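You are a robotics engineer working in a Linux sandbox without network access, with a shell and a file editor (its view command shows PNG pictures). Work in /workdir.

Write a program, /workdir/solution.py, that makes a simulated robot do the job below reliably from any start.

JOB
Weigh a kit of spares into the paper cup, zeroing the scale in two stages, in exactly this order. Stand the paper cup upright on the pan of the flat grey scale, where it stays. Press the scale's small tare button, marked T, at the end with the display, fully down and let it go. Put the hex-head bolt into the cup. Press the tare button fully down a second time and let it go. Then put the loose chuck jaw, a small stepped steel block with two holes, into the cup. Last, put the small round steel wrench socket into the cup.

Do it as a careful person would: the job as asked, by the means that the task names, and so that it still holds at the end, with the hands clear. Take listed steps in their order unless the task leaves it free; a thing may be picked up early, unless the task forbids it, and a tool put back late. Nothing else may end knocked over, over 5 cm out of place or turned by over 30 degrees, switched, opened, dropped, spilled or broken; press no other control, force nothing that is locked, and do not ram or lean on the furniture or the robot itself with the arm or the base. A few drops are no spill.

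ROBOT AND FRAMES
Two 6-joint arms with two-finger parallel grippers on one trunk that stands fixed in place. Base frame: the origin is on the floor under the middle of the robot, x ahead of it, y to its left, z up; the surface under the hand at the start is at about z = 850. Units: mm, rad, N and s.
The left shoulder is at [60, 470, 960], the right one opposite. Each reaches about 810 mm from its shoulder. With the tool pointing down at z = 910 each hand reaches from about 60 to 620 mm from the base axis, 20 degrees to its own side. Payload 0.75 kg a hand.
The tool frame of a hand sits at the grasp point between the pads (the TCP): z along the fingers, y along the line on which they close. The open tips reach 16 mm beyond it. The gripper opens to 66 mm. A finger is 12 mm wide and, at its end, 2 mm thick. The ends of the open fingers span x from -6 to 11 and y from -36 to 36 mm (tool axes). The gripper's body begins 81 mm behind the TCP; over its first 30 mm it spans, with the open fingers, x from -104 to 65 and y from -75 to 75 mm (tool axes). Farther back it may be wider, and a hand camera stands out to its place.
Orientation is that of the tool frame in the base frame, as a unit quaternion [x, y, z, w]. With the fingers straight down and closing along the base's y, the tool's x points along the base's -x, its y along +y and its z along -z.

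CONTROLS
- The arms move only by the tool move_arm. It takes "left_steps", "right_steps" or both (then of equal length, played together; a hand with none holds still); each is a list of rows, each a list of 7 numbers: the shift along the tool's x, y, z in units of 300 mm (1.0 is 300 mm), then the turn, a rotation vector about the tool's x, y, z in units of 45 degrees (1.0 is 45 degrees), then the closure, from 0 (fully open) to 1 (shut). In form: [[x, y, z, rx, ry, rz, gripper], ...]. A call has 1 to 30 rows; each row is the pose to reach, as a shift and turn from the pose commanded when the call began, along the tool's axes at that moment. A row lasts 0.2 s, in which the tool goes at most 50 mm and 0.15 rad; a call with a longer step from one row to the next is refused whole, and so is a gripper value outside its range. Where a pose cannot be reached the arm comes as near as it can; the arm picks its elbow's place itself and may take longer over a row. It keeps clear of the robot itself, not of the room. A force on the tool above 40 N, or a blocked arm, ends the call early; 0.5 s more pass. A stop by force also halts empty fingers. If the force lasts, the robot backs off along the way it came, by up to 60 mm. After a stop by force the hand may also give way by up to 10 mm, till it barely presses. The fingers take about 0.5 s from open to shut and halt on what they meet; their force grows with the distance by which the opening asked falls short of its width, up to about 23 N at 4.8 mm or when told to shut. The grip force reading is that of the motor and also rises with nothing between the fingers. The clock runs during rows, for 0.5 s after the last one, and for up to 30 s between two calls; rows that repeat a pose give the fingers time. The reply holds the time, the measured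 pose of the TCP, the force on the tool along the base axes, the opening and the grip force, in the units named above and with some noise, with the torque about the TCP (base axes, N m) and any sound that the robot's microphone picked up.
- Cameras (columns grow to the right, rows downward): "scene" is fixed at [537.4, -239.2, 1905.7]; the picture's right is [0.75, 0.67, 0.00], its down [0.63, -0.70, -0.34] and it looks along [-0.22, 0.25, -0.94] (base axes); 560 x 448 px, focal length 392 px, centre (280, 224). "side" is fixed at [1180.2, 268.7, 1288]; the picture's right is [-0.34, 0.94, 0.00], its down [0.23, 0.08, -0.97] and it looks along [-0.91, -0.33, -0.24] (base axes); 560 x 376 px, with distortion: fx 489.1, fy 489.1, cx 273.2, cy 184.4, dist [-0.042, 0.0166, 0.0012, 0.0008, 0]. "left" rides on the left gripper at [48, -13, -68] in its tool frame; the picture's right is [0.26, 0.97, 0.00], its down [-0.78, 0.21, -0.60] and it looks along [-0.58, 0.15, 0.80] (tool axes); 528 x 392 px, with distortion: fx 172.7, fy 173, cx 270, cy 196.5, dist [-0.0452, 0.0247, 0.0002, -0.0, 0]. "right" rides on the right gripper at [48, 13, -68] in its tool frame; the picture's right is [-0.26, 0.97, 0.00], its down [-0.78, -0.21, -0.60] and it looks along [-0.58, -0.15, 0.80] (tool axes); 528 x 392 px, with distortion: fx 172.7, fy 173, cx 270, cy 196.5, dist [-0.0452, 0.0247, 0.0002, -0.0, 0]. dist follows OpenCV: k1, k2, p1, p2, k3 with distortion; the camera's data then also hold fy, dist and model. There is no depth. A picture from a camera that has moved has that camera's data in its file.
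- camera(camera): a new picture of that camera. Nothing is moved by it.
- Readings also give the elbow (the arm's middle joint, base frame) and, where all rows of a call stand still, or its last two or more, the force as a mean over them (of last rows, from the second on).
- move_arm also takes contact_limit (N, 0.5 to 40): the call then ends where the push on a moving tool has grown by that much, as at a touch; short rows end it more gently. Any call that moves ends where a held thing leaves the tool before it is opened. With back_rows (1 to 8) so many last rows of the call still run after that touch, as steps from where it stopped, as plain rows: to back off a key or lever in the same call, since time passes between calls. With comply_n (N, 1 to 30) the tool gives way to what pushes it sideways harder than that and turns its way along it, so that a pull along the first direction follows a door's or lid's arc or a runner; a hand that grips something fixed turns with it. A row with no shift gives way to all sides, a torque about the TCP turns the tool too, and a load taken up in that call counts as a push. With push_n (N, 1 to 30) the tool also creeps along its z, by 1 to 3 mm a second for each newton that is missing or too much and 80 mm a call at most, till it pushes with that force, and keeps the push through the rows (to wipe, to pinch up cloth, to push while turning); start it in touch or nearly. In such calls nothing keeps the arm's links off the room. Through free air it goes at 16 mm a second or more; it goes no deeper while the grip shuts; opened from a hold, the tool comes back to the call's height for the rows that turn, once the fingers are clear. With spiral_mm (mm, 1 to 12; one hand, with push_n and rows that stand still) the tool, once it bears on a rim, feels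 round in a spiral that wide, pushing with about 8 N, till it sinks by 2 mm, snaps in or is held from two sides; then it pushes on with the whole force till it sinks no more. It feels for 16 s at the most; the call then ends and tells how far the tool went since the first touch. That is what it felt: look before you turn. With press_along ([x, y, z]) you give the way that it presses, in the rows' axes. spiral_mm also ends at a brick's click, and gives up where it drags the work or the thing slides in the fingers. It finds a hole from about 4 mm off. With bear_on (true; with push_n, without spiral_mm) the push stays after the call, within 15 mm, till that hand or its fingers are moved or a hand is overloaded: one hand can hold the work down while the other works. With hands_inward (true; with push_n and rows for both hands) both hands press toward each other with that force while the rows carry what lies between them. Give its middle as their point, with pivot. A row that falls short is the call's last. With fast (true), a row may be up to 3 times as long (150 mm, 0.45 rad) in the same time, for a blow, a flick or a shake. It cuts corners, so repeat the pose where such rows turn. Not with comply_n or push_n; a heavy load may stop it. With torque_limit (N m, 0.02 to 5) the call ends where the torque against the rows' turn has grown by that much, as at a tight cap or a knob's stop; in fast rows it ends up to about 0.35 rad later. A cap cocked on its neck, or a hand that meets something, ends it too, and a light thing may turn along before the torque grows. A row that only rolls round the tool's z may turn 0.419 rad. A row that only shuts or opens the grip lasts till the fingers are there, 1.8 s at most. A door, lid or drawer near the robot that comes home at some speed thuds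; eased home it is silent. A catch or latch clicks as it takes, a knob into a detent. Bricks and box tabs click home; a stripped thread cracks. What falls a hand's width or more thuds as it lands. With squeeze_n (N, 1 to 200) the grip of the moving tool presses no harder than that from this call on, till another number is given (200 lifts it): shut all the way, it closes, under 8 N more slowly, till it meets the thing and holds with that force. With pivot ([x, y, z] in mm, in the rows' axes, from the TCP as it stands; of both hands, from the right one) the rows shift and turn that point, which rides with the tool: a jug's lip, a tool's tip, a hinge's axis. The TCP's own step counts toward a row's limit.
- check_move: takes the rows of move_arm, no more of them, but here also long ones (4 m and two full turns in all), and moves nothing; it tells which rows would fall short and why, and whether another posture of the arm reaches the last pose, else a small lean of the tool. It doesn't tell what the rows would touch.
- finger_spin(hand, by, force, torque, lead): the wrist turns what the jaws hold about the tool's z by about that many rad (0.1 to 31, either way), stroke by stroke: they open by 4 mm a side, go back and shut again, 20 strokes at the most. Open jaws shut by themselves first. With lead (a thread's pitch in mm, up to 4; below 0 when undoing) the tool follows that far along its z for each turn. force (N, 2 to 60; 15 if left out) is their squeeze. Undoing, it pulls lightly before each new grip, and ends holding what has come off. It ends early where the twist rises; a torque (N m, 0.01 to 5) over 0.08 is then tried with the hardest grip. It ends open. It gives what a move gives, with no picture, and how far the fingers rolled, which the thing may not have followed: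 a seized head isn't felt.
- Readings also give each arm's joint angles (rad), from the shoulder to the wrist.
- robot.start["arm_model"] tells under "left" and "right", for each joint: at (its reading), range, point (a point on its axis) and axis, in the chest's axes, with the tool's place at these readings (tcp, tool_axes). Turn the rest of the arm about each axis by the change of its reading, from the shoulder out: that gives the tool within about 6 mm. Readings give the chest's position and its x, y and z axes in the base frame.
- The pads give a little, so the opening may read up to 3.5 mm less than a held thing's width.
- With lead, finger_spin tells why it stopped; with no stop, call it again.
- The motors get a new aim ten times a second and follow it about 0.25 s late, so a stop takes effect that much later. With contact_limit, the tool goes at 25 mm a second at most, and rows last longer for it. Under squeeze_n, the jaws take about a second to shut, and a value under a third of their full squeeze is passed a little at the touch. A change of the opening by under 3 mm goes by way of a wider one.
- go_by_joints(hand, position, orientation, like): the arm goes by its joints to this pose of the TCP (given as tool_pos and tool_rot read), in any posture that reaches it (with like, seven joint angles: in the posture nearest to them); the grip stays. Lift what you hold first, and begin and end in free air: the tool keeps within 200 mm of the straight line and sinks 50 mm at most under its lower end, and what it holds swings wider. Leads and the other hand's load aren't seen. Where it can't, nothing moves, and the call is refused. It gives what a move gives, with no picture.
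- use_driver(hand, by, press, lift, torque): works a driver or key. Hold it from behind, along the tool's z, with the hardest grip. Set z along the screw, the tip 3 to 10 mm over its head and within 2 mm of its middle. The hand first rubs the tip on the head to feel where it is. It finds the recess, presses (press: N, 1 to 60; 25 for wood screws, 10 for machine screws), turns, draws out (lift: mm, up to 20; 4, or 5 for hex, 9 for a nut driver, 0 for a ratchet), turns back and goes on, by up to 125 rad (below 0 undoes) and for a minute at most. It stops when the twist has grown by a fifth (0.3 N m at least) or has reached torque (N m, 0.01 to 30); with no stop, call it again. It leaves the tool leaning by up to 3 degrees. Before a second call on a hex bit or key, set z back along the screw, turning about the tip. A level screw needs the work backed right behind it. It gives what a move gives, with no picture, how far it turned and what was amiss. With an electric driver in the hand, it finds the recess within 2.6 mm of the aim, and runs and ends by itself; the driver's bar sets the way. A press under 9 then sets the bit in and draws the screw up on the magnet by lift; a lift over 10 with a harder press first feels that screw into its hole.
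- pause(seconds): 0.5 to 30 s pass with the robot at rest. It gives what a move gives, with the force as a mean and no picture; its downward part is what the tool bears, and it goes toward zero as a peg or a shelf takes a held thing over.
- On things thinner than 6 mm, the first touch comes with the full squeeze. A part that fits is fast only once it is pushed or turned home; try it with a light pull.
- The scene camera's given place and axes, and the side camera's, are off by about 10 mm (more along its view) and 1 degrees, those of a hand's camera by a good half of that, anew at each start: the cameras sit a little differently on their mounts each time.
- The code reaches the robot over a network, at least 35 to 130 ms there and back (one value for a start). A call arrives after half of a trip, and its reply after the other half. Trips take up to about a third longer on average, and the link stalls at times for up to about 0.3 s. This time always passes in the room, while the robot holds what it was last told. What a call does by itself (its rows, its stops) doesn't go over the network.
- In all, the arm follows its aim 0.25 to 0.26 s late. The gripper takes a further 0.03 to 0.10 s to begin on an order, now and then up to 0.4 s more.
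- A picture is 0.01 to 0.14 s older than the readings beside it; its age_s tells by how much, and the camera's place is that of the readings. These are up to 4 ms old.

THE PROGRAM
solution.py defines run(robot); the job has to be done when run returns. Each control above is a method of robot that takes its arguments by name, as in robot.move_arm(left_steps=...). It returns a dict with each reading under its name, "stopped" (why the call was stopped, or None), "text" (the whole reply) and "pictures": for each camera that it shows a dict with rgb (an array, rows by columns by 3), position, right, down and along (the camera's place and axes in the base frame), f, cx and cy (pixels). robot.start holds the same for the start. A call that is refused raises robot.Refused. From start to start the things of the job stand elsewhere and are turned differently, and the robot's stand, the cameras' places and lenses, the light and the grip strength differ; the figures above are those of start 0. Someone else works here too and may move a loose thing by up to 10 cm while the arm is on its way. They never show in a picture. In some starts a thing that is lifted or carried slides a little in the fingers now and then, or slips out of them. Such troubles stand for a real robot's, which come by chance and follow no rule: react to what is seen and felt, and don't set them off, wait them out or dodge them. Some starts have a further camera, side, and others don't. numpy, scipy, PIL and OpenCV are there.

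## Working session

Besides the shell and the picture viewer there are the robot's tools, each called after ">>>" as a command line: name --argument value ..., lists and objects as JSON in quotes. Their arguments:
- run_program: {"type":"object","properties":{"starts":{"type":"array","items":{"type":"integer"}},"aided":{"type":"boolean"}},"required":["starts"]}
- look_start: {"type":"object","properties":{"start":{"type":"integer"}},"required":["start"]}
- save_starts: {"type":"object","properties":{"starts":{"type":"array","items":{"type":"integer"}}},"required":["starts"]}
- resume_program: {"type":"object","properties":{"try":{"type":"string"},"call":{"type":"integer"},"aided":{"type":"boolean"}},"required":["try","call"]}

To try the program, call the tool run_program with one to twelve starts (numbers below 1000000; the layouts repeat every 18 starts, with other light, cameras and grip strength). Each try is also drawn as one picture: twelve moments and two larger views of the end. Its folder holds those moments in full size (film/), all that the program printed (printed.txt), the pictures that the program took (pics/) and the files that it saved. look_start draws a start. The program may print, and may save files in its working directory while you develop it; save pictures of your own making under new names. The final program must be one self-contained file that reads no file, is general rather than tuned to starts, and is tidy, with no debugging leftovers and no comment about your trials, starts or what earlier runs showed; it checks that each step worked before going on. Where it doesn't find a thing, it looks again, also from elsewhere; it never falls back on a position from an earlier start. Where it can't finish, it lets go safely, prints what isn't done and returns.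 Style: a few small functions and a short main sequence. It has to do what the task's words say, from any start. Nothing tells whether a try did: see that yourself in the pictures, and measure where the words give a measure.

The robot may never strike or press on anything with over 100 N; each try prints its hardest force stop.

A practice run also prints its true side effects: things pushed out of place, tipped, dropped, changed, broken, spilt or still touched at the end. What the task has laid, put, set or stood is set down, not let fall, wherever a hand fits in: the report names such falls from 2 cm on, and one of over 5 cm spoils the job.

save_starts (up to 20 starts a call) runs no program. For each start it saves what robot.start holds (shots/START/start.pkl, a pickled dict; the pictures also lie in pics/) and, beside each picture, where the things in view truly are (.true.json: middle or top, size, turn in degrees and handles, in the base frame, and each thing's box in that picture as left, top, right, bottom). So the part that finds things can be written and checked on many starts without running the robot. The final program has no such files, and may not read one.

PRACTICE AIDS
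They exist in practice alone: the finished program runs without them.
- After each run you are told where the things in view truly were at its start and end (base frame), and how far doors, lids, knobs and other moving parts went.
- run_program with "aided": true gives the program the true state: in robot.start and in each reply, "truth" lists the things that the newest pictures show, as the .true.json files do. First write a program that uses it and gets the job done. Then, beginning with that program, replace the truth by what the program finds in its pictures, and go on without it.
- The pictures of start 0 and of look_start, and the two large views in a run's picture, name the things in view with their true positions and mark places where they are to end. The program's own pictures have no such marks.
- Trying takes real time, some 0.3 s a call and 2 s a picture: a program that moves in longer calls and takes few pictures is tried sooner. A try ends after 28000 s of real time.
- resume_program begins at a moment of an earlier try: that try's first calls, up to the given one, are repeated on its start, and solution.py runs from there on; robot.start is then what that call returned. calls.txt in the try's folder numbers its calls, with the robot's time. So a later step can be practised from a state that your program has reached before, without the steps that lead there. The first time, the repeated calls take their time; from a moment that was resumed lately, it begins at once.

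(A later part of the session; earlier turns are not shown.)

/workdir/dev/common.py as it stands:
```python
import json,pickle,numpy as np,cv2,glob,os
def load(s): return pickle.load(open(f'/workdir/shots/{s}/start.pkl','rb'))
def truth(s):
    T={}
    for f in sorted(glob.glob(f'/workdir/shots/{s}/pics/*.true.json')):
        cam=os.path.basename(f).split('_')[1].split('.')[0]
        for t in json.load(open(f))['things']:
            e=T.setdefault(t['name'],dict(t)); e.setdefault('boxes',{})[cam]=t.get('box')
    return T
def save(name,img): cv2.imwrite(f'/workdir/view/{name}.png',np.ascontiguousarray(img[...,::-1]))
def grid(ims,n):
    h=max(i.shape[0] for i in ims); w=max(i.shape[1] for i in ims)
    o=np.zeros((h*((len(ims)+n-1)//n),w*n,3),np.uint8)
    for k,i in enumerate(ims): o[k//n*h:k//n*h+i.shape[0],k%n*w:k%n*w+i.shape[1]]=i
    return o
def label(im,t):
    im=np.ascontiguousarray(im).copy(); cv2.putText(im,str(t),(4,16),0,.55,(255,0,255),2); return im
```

View /workdir/view/scenes0.png

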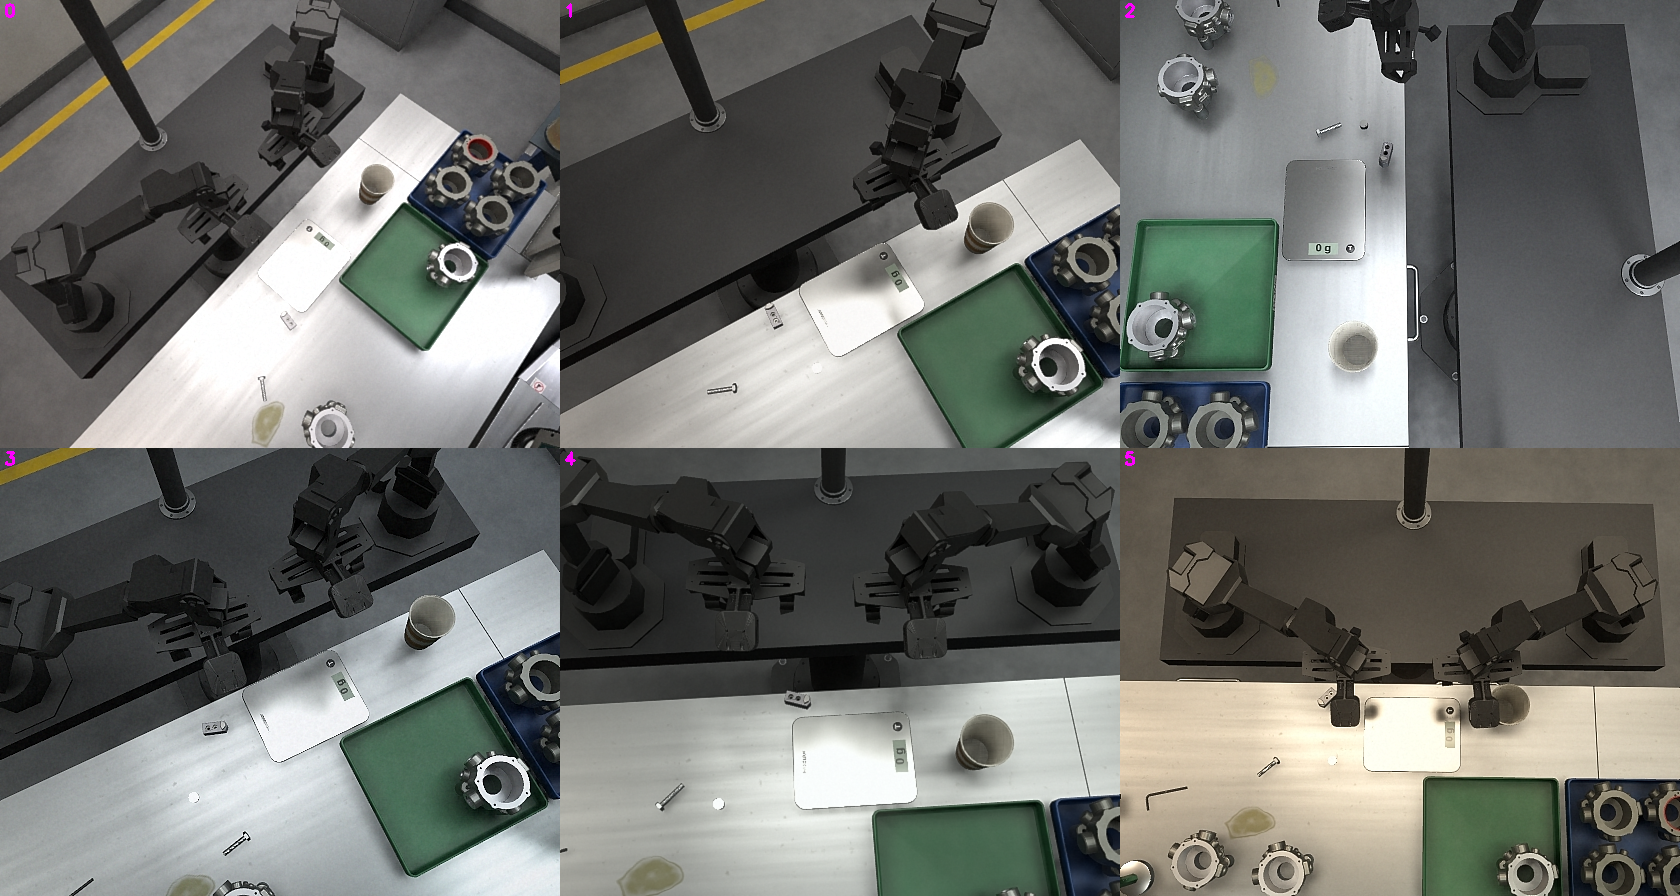

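View /workdir/view/scenes1.png

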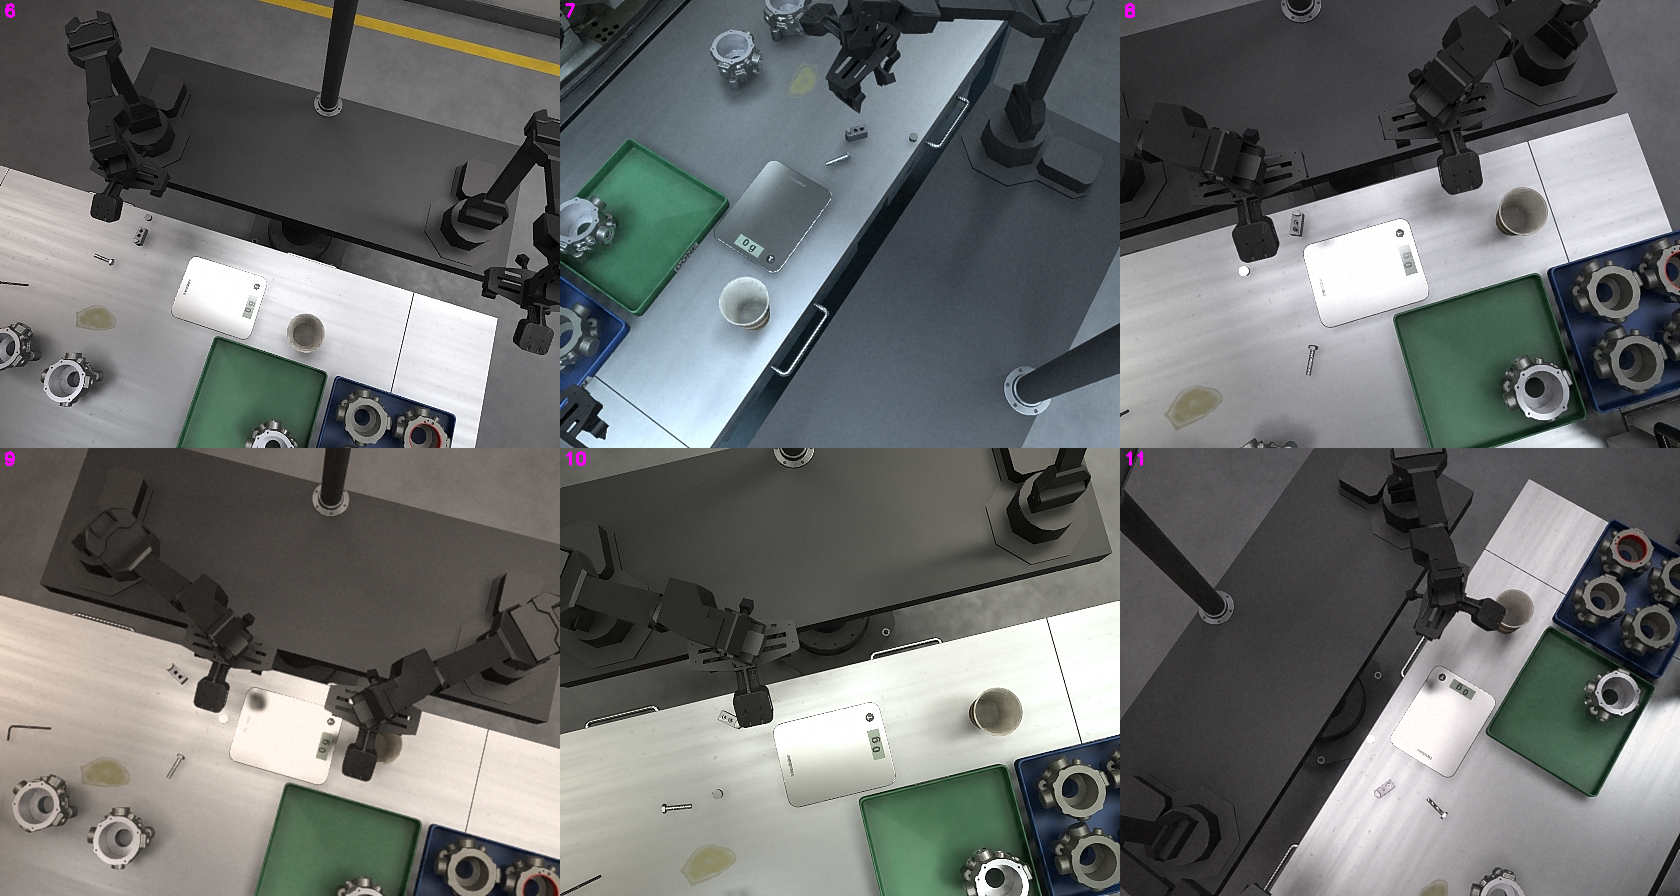

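View /workdir/view/scenes2.png

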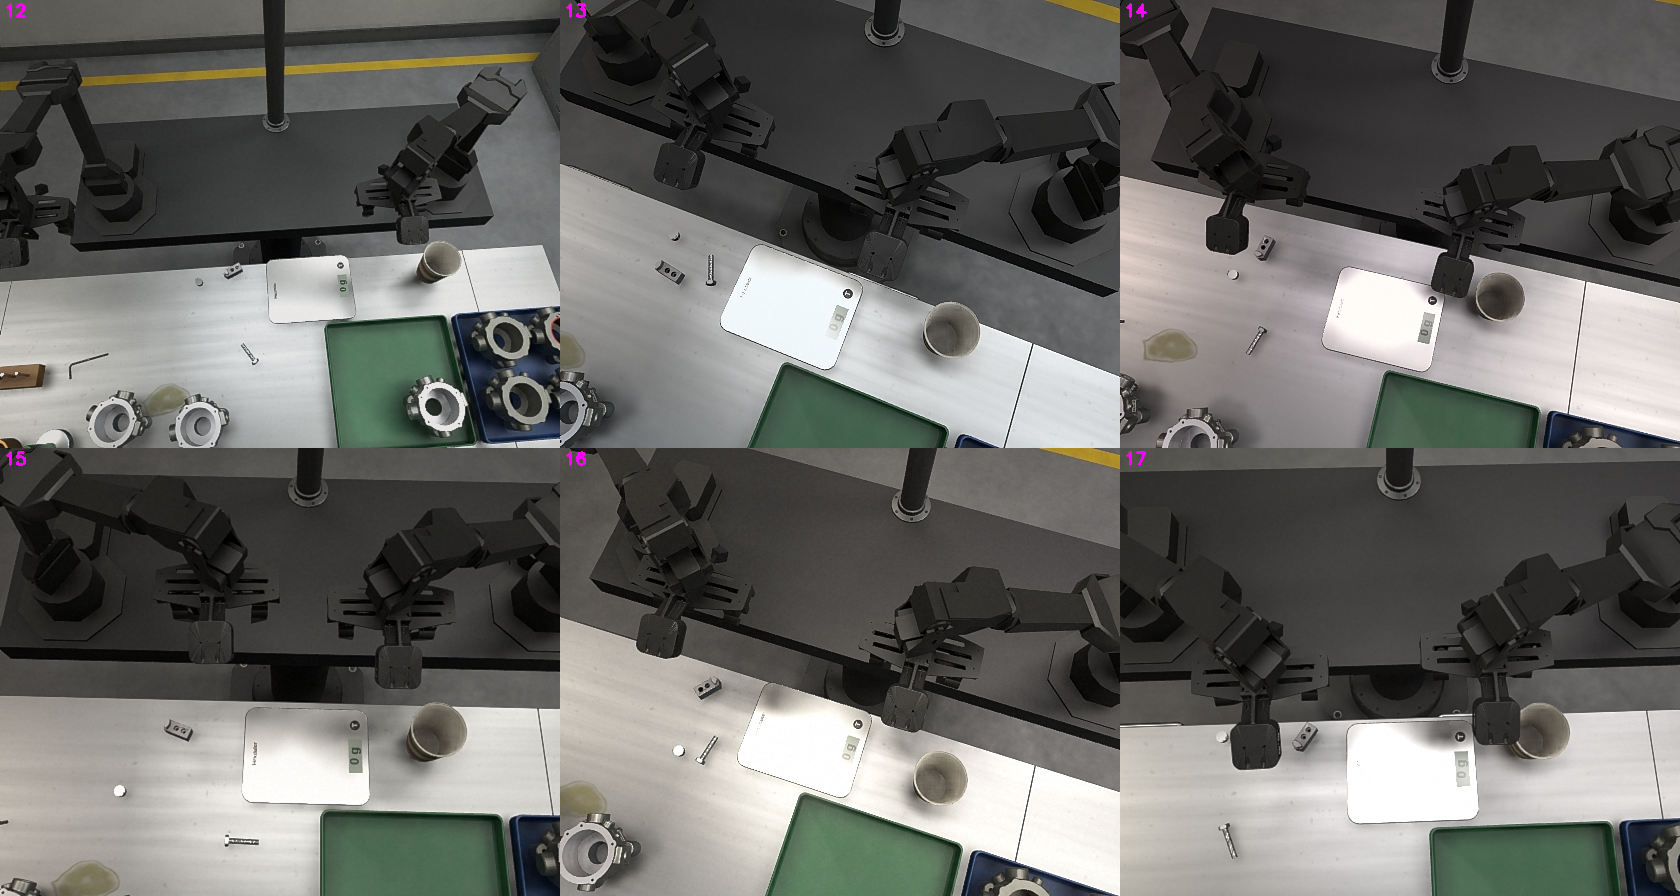

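```bash
cd /workdir/dev; python3 -c "
from common import *
save('right0',grid([label(load(s)['pictures']['right']['rgb'],s) for s in [0,3,4,5,7,9,13,15,17]],3))
save('left0',grid([label(load(s)['pictures']['left']['rgb'],s) for s in [0,3,4,5,8,9,13,15,17]],3))
save('side0',grid([label(load(s)['pictures']['side']['rgb'],s) for s in [0,3,4,5,8,9,13,15,17]],3))
for s in range(20):
    d=load(s)
    for h in ['left','right']:
        from scipy.spatial.transform import Rotation as R
        p=d['pictures'][h]; Rm=R.from_quat(d[h+'_tool_rot']).as_matrix()
        print(s,h,(Rm.T@(p['position']-d[h+'_tool_pos'])).round(1),(Rm.T@p['along']).round(3),(Rm.T@p['right']).round(3),p['f'],p['fy'],p['cx'],p['cy'],p['dist'])
"
```

```text
0 left [ 47.6 -12.7 -68.3] [-0.576  0.154  0.803] [ 0.257  0.966 -0.   ] 172.7 173.0 270.0 196.5 [-0.0452  0.0247  0.0002 -0.      0.    ]
0 right [ 47.2  13.2 -66.5] [-0.577 -0.152  0.803] [-0.256  0.967 -0.001] 172.7 173.0 270.0 196.5 [-0.0452  0.0247  0.0002 -0.      0.    ]
1 left [ 47.7 -12.7 -68.1] [-0.577  0.155  0.802] [ 0.258  0.966 -0.001] 172.7 173.0 270.0 196.5 [-0.0452  0.0247  0.0002 -0.      0.    ]
1 right [ 46.8  12.4 -67. ] [-0.576 -0.151  0.803] [-0.254  0.967 -0.001] 172.7 173.0 270.0 196.5 [-0.0452  0.0247  0.0002 -0.      0.    ]
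2 left [ 47.7 -12.4 -68.3] [-0.577  0.153  0.802] [0.257 0.967 0.   ] 172.7 173.0 270.0 196.5 [-0.0452  0.0247  0.0002 -0.      0.    ]
2 right [ 46.7  12.8 -66.3] [-0.578 -0.152  0.802] [-0.255  0.967 -0.001] 172.7 173.0 270.0 196.5 [-0.0452  0.0247  0.0002 -0.      0.    ]
3 left [ 47.3 -12.7 -68.3] [-0.577  0.153  0.802] [0.256 0.967 0.001] 172.7 173.0 270.0 196.5 [-0.0452  0.0247  0.0002 -0.      0.    ]
3 right [ 48.7  12.6 -66.5] [-0.577 -0.152  0.802] [-0.256  0.967 -0.   ] 172.7 173.0 270.0 196.5 [-0.0452  0.0247  0.0002 -0.      0.    ]
4 left [ 47.8 -12.6 -67.9] [-0.579  0.153  0.801] [ 0.255  0.967 -0.   ] 172.7 173.0 270.0 196.5 [-0.0452  0.0247  0.0002 -0.      0.    ]
4 right [ 47.7  13.2 -66.9] [-0.579 -0.152  0.801] [-0.256  0.967 -0.001] 172.7 173.0 270.0 196.5 [-0.0452  0.0247  0.0002 -0.      0.    ]
5 left [ 47.2 -12.4 -68.2] [-0.577  0.153  0.802] [ 0.256  0.967 -0.001] 172.7 173.0 270.0 196.5 [-0.0452  0.0247  0.0002 -0.      0.    ]
5 right [ 46.8  12.4 -66.4] [-0.577 -0.153  0.802] [-0.257  0.966 -0.001] 172.7 173.0 270.0 196.5 [-0.0452  0.0247  0.0002 -0.      0.    ]
6 left [ 47.2 -12.6 -68.6] [-0.575  0.153  0.804] [0.257 0.966 0.   ] 172.7 173.0 270.0 196.5 [-0.0452  0.0247  0.0002 -0.      0.    ]
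6 right [ 48.9  12.8 -66.2] [-0.576 -0.152  0.804] [-0.256  0.967 -0.001] 172.7 173.0 270.0 196.5 [-0.0452  0.0247  0.0002 -0.      0.    ]
7 left [ 47.4 -12.7 -68.3] [-0.576  0.152  0.803] [0.255 0.967 0.   ] 172.7 173.0 270.0 196.5 [-0.0452  0.0247  0.0002 -0.      0.    ]
7 right [ 46.9  12.  -66.2] [-0.577 -0.153  0.802] [-0.256  0.967  0.   ] 172.7 173.0 270.0 196.5 [-0.0452  0.0247  0.0002 -0.      0.    ]
8 left [ 47.6 -12.8 -68.2] [-0.577  0.153  0.802] [0.257 0.966 0.001] 172.7 173.0 270.0 196.5 [-0.0452  0.0247  0.0002 -0.      0.    ]
8 right [ 47.7  13.4 -66.7] [-0.576 -0.155  0.802] [-0.257  0.966  0.002] 172.7 173.0 270.0 196.5 [-0.0452  0.0247  0.0002 -0.      0.    ]
9 left [ 47.5 -12.3 -68.4] [-0.576  0.152  0.803] [0.256 0.967 0.   ] 172.7 173.0 270.0 196.5 [-0.0452  0.0247  0.0002 -0.      0.    ]
9 right [ 48.   13.3 -66.5] [-0.576 -0.154  0.803] [-0.256  0.967  0.001] 172.7 173.0 270.0 196.5 [-0.0452  0.0247  0.0002 -0.      0.    ]
10 left [ 47.6 -12.5 -68.5] [-0.578  0.155  0.801] [ 0.256  0.967 -0.002] 172.7 173.0 270.0 196.5 [-0.0452  0.0247  0.0002 -0.      0.    ]
10 right [ 48.1  13.2 -66.5] [-0.579 -0.151  0.801] [-0.254  0.967 -0.001] 172.7 173.0 270.0 196.5 [-0.0452  0.0247  0.0002 -0.      0.    ]
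11 left [ 47.5 -12.2 -68.5] [-0.576  0.154  0.803] [ 0.258  0.966 -0.   ] 172.7 173.0 270.0 196.5 [-0.0452  0.0247  0.0002 -0.      0.    ]
11 right [ 46.5  12.6 -65.9] [-0.579 -0.153  0.801] [-0.255  0.967  0.001] 172.7 173.0 270.0 196.5 [-0.0452  0.0247  0.0002 -0.      0.    ]
12 left [ 47.5 -12.7 -68.3] [-0.577  0.152  0.803] [0.256 0.967 0.   ] 172.7 173.0 270.0 196.5 [-0.0452  0.0247  0.0002 -0.      0.    ]
12 right [ 48.1  12.1 -66.5] [-0.577 -0.154  0.802] [-0.256  0.967  0.002] 172.7 173.0 270.0 196.5 [-0.0452  0.0247  0.0002 -0.      0.    ]
13 left [ 47.8 -12.3 -68.1] [-0.578  0.152  0.801] [0.256 0.967 0.001] 172.7 173.0 270.0 196.5 [-0.0452  0.0247  0.0002 -0.      0.    ]
13 right [ 47.3  13.5 -66.8] [-0.578 -0.152  0.802] [-0.256  0.967 -0.002] 172.7 173.0 270.0 196.5 [-0.0452  0.0247  0.0002 -0.      0.    ]
14 left [ 44.4 -11.6 -63.4] [-0.577  0.155  0.802] [ 0.258  0.966 -0.001] 172.7 173.0 270.0 196.5 [-0.0452  0.0247  0.0002 -0.      0.    ]
14 right [ 46.7  13.4 -66.2] [-0.576 -0.152  0.803] [-0.254  0.967  0.001] 172.7 173.0 270.0 196.5 [-0.0452  0.0247  0.0002 -0.      0.    ]
15 left [ 47.1 -12.8 -68. ] [-0.575  0.155  0.803] [ 0.257  0.966 -0.002] 172.7 173.0 270.0 196.5 [-0.0452  0.0247  0.0002 -0.      0.    ]
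15 right [ 48.   11.8 -66.4] [-0.576 -0.152  0.803] [-0.255  0.967 -0.   ] 172.7 173.0 270.0 196.5 [-0.0452  0.0247  0.0002 -0.      0.    ]
16 left [ 47.8 -12.3 -68.1] [-0.577  0.153  0.802] [0.257 0.967 0.   ] 172.7 173.0 270.0 196.5 [-0.0452  0.0247  0.0002 -0.      0.    ]
16 right [ 48.1  12.1 -66.6] [-0.579 -0.153  0.801] [-0.256  0.967 -0.   ] 172.7 173.0 270.0 196.5 [-0.0452  0.0247  0.0002 -0.      0.    ]
17 left [ 47.6 -12.8 -68.3] [-0.577  0.153  0.802] [ 0.256  0.967 -0.001] 172.7 173.0 270.0 196.5 [-0.0452  0.0247  0.0002 -0.      0.    ]
17 right [ 48.2  12.5 -66.8] [-0.577 -0.155  0.802] [-0.257  0.966  0.002] 172.7 173.0 270.0 196.5 [-0.0452  0.0247  0.0002 -0.      0.    ]
18 left [ 47.5 -12.5 -68.3] [-0.576  0.153  0.803] [0.257 0.966 0.001] 172.7 173.0 270.0 196.5 [-0.0452  0.0247  0.0002 -0.      0.    ]
18 right [ 46.7  12.1 -66.6] [-0.577 -0.154  0.802] [-0.256  0.967  0.002] 172.7 173.0 270.0 196.5 [-0.0452  0.0247  0.0002 -0.      0.    ]
19 left [ 47.6 -12.5 -68.5] [-0.577  0.154  0.802] [ 0.256  0.967 -0.001] 172.7 173.0 270.0 196.5 [-0.0452  0.0247  0.0002 -0.      0.    ]
19 right [ 48.2  13.2 -66.5] [-0.578 -0.153  0.802] [-0.256  0.967 -0.   ] 172.7 173.0 270.0 196.5 [-0.0452  0.0247  0.0002 -0.      0.    ]
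```

View /workdir/view/right0.png

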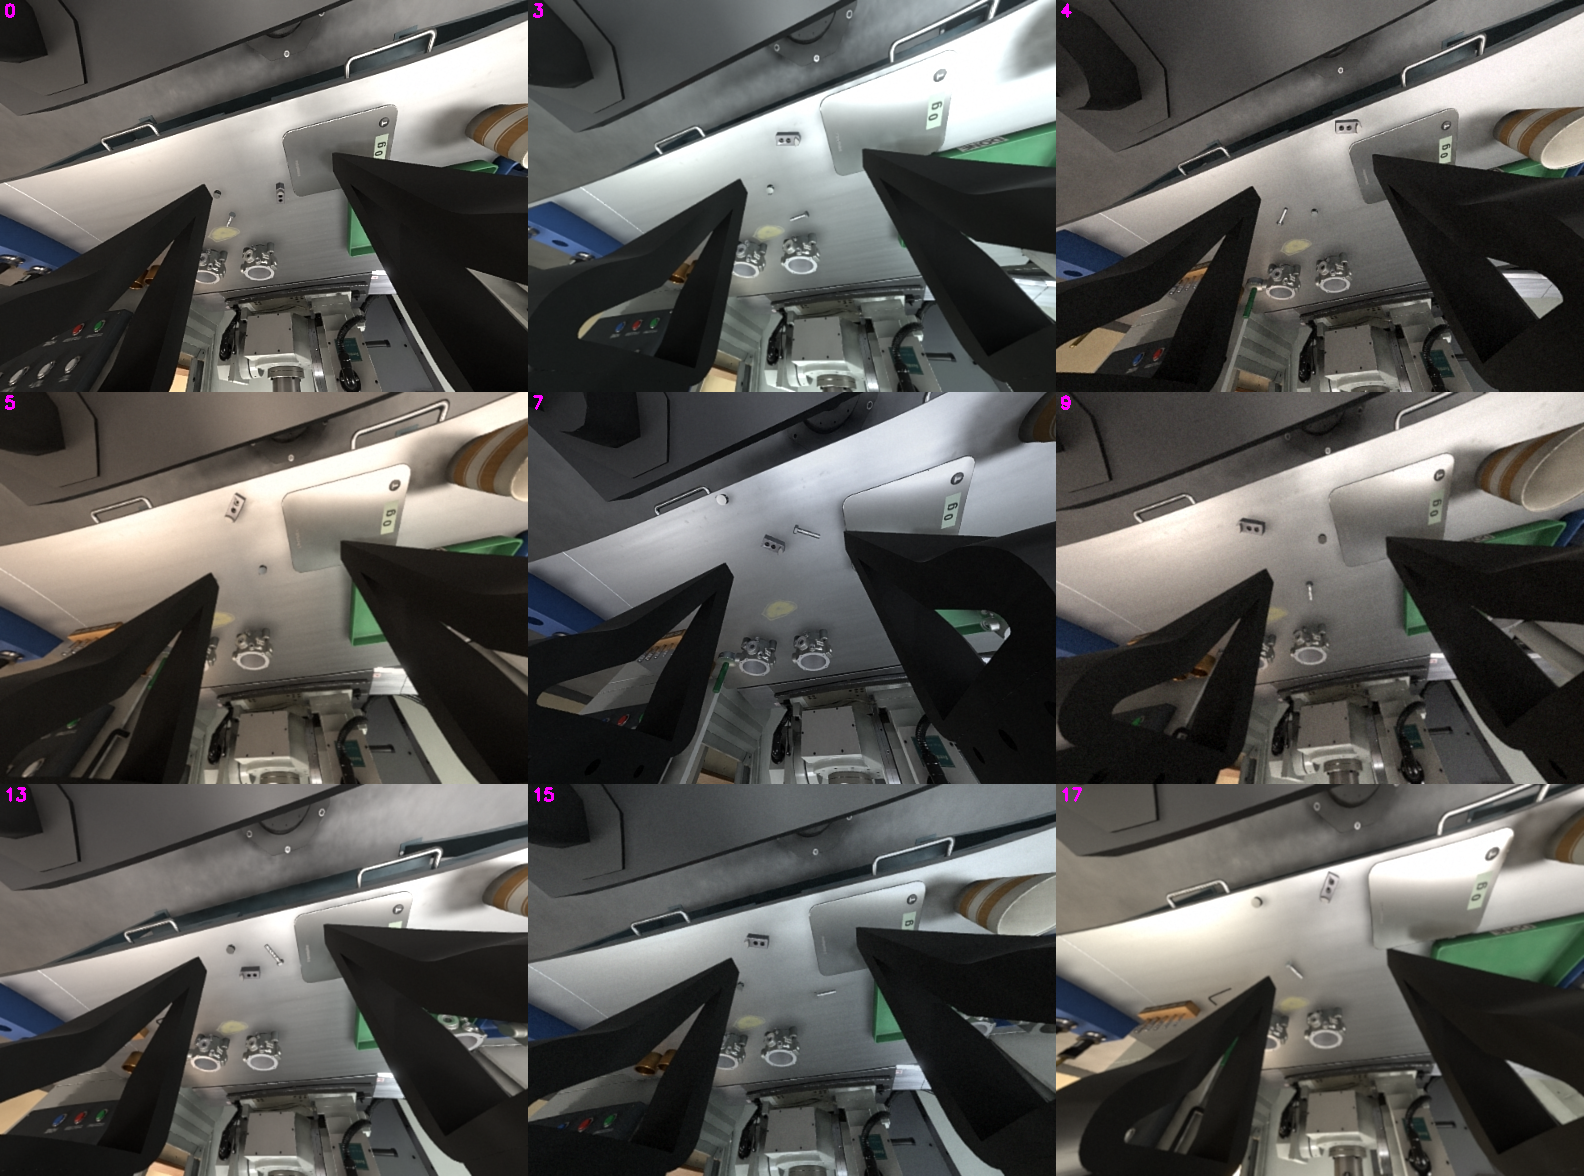

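View /workdir/view/left0.png

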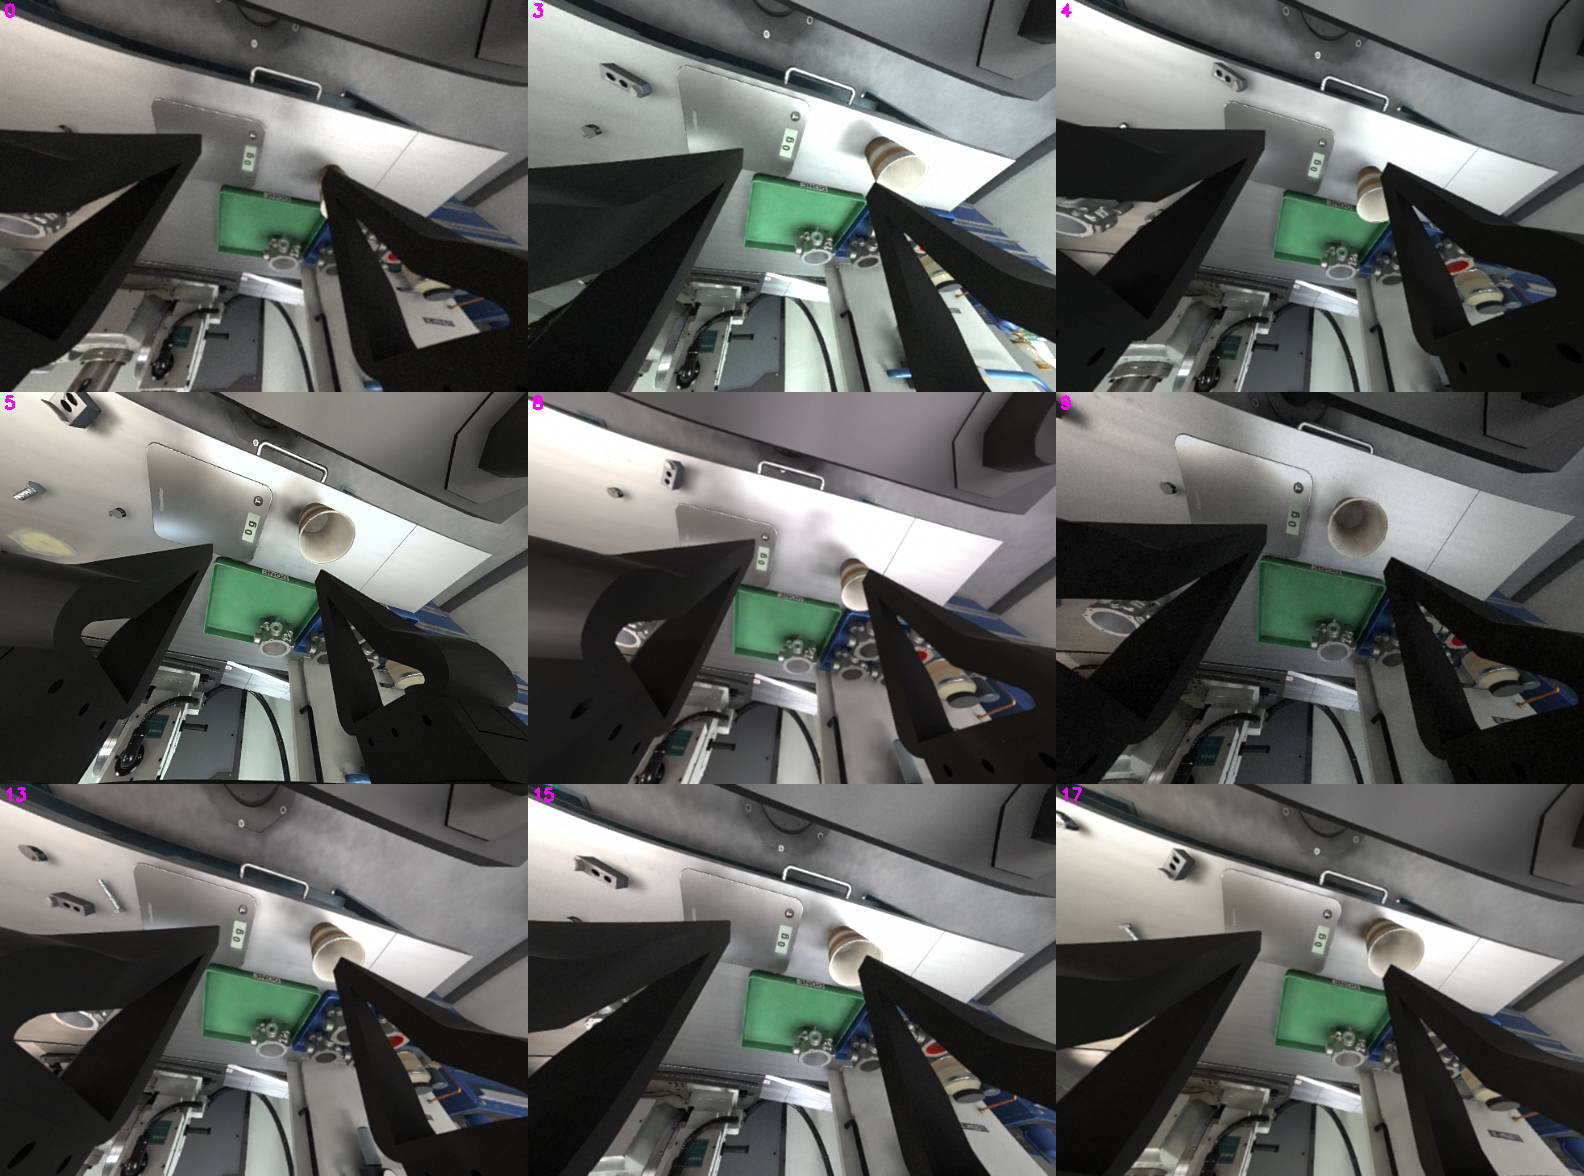

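View /workdir/view/side0.png

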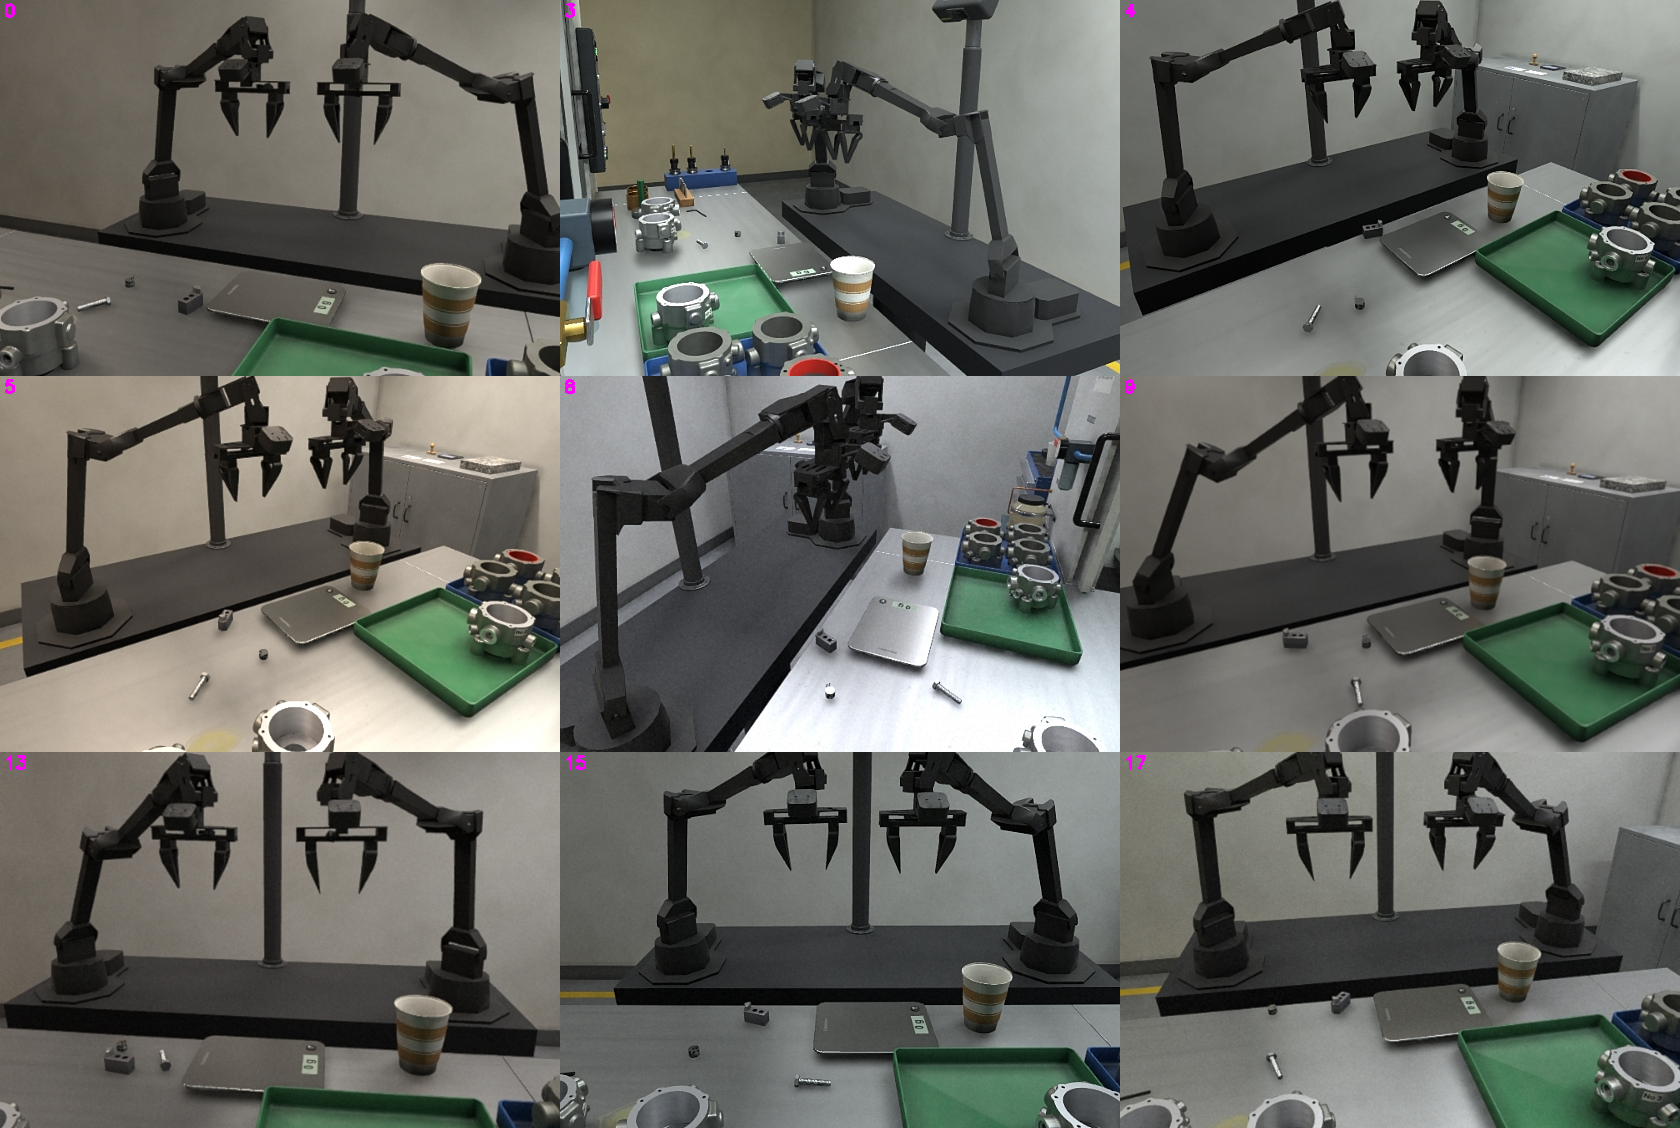

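```bash
cd /workdir; cat > solution.py <<'E'
import numpy as np, pickle, time
from scipy.spatial.transform import Rotation as Rot
LOG=[]
def down(yaw,pitch=0):
    return Rot.from_euler('z',yaw,degrees=True)*Rot.from_euler('y',180+pitch,degrees=True)
class Arm:
    def __init__(s,robot,h):
        s.robot,s.h,s.r,s.g=robot,h,robot.start,0
    @property
    def p(s): return np.array(s.r[s.h+'_tool_pos'])
    @property
    def R(s): return Rot.from_quat(s.r[s.h+'_tool_rot'])
    def go(s,p,R,g=None,step=30,**k):
        if g is not None: s.g=g
        d=s.R.inv().apply(np.array(p)-s.p); w=(s.R.inv()*R).as_rotvec()
        n=int(max(1,np.ceil(np.linalg.norm(d)/step),np.ceil(np.linalg.norm(w)/.13)))
        rows=[[*(d*i/n/300),*(w*i/n/(np.pi/4)),s.g] for i in range(1,n+1)]
        t=time.time()
        s.r=s.robot.move_arm(**{s.h+'_steps':rows},**k)
        print(s.h,'want',np.round(p,1),'err',(s.p-p).round(1),np.degrees((s.R*R.inv()).as_rotvec()).round(1),s.r[s.h+'_wrist_force'],s.r[s.h+'_finger_gap'],s.r['stopped'],list(s.r['pictures']),s.r['clock'],round(time.time()-t,2))
    def shot(s,tag,cam=None):
        r=s.robot.camera(camera=cam or s.h)
        LOG.append((tag,dict(r),dict(s.r)))
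def run(robot):
    T={t['name']:t for t in robot.start['truth']}
    print(robot.start['truth'])
    R=Arm(robot,'right');L=Arm(robot,'left')
    L.go([300,400,1150],down(0)); print(L.r['text'])
    sc=np.array(T['parts scale']['centre'])
    for dz,yaw in [(250,0),(150,0),(100,0),(100,45),(100,90),(150,-45),(60,0)]:
        p=[sc[0]-20,sc[1],850+dz]
        R.go(p,down(yaw));R.go(p,down(yaw)); R.shot(f'scale {dz} {yaw}')
    print(LOG[-1][1]['text'],LOG[-1][1].keys())
    for n in ['bolt','spare chuck jaw','socket']:
        c=np.array(T[n]['centre'])
        for dz in [150,70]:
            p=[c[0],c[1],850+dz]
            R.go(p,down(0));R.go(p,down(0)); R.shot(f'{n} {dz}')
    R.go([400,-200,1100],down(0))
    for g in [0,.25,.5,.75,1]:
        R.go(R.p,R.R,g);R.go(R.p,R.R,g);R.shot(f'grip {g}');R.shot(f'grip side {g}','side')
    pickle.dump(LOG,open('log.pkl','wb'))
E
```

```text
(no output)
```

>>> run_program --starts '[0]' --aided true

```text
start 0: the program ran to its end; ended at 48 s after 61 calls; force stops 0; side effects: none; picture: runs/002_start0/film.png
truly, at the start (base frame, mm): paper cup middle [423.0, 288.0, 906.0], turned -170.0 degrees; parts scale pan top [416.0, -18.0, 868.0], turned -180.0 degrees; parts scale tare button middle [361.0, 86.0, 869.0], slid to -0.0 (shut 0.0, open 2.0); bolt middle [542.0, -310.0, 859.0], turned -40.0 degrees; spare chuck jaw middle [479.0, -144.0, 868.0], turned -12.0 degrees; socket middle [444.0, -303.0, 864.0], turned 167.0 degrees; parts scale middle [416.0, 0.0, 859.0], turned -180.0 degrees
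truly, at the end (base frame, mm): paper cup middle [423.0, 288.0, 906.0], turned -170.0 degrees; parts scale pan top [416.0, -18.0, 868.0], turned -180.0 degrees; parts scale tare button middle [361.0, 86.0, 869.0], slid to -0.0 (shut 0.0, open 2.0); bolt middle [542.0, -310.0, 859.0], turned -40.0 degrees; spare chuck jaw middle [479.0, -144.0, 868.0], turned -12.0 degrees; socket middle [444.0, -303.0, 864.0], turned 167.0 degrees; parts scale middle [416.0, 0.0, 859.0], turned -180.0 degrees; raw casting middle [581.0, 427.0, 898.0], turned -87.0 degrees; machined pump housing middle [713.0, -271.0, 894.0], turned -84.0 degrees; red-marked casting middle [580.0, 564.0, 898.0], turned -92.0 degrees; machined pump housing middle [693.0, -450.0, 894.0], turned -114.0 degrees
truly, parts that move: parts scale tare button slides from 0 (shut) to 2 (open) mm: -0 at the start, -0 to -0 on the way, -0 at the end; left table drawer slides from 0 (shut) to 320 (open) mm: 0 at the start, 0 to 0 on the way, 0 at the end; right table drawer slides from 0 (shut) to 320 (open) mm: 0 at the start, 0 to 0 on the way, 0 at the end
310. 1000.] err [-3.   1.2  2.5] [1.8 0.2 0.1] [-6.5, -1.8, -8.3] 66.1 None [] 23.4 4.12
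right want [ 542. -310. 1000.] err [ 0.  -2.1  9.3] [ 0.9 -0.7  0.2] [-16.5, -6.6, -7.8] 66.1 None [] 24.4 2.73
right want [ 542. -310.  920.] err [ 4.  -0.3 10.7] [ 0.3 -1.3 -0.1] [4.8, 0.6, 6.3] 66.1 None [] 25.8 2.71
right want [ 542. -310.  920.] err [ 0.1 -0.4 -1. ] [-0.1 -0.1 -0.1] [-2.0, -1.7, 2.5] 66.1 None [] 26.6 1.67
right want [ 479. -144. 1000.] err [-1.8  0.1 -4.8] [-0.7  0.5 -0. ] [-19.8, -16.3, -8.3] 66.1 None [] 28.8 3.95
right want [ 479. -144. 1000.] err [-0.7  1.  -0.2] [-0.5  0.  -0. ] [-18.3, -13.0, -5.8] 66.1 None [] 29.6 2.3
right want [ 479. -144.  920.] err [2.7 2.9 5.3] [ 0.7 -0.3  0. ] [3.4, 3.2, 5.6] 66.1 None [] 30.9 2.54
right want [ 479. -144.  920.] err [-0.2 -0.1 -3.6] [ 0.2  0.2 -0.1] [5.0, 5.5, 5.2] 66.1 None [] 31.7 1.64
right want [ 444. -303. 1000.] err [  1.8   1.5 -12.1] [-0.5  1.  -0. ] [16.2, 8.4, 1.5] 66.1 None [] 33.7 3.04
right want [ 444. -303. 1000.] err [-0.3 -1.3 -1. ] [-0.1  0.2 -0.1] [13.4, 6.7, 0.0] 66.1 None [] 34.5 1.73
right want [ 444. -303.  920.] err [ 0.3 -1.  17.7] [ 0.6 -1.4 -0.1] [2.3, 1.8, 6.1] 66.1 None [] 35.8 3.16
right want [ 444. -303.  920.] err [-0.2  0.2 -0.4] [-0.  -0.2  0.3] [0.1, -0.5, 5.7] 66.1 None [] 36.6 2.26
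right want [ 400 -200 1100] err [ 0.3 -2.8 -5.5] [-0.3  0.1  0.2] [-14.3, -11.8, -10.3] 66.1 None [] 38.8 5.15
right want [ 400.3 -202.8 1094.5] err [0.2 1.  0.7] [-0.   0.1 -0. ] [-15.2, -12.9, -11.6] 66.1 None [] 39.6 2.0
right want [ 400.5 -201.8 1095.2] err [0.  0.1 0.1] [ 0.  -0.1  0. ] [-13.9, -12.8, -11.0] 66.1 None [] 40.4 2.27
right want [ 400.5 -201.7 1095.3] err [-0.5  0.3 -0.1] [-0.2  0.2 -0. ] [-15.1, -12.7, -12.0] 50.0 None [] 41.5 2.01
right want [ 400.  -201.4 1095.2] err [0.1 0.1 0.2] [0.  0.  0.1] [-14.6, -13.2, -10.8] 50.0 None [] 42.3 1.9
right want [ 400.1 -201.3 1095.4] err [0.  0.1 0. ] [ 0.1  0.1 -0.5] [-4.5, -4.8, -0.3] 32.9 None [] 43.5 1.91
right want [ 400.1 -201.2 1095.4] err [0.  0.1 0. ] [0. 0. 0.] [-4.4, -4.2, -1.0] 32.9 None [] 44.2 1.82
right want [ 400.1 -201.1 1095.4] err [ 0.   0.1 -0.1] [0. 0. 0.] [-2.6, -2.4, 0.5] 16.0 None [] 45.4 3.02
right want [ 400.1 -201.  1095.3] err [ 0.   0.  -0.1] [0. 0. 0.] [-2.4, -2.4, 0.1] 16.0 None [] 46.2 3.28
right want [ 400.1 -201.  1095.2] err [ 0.   0.1 -0.1] [0. 0. 0.] [-2.8, -1.7, -0.2] 0.0 None [] 47.3 3.77
right want [ 400.1 -200.9 1095.1] err [0.1 0.2 0.1] [0. 0. 0.] [-0.5, -1.9, 0.3] 0.0 None [] 48.1 1.77
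```

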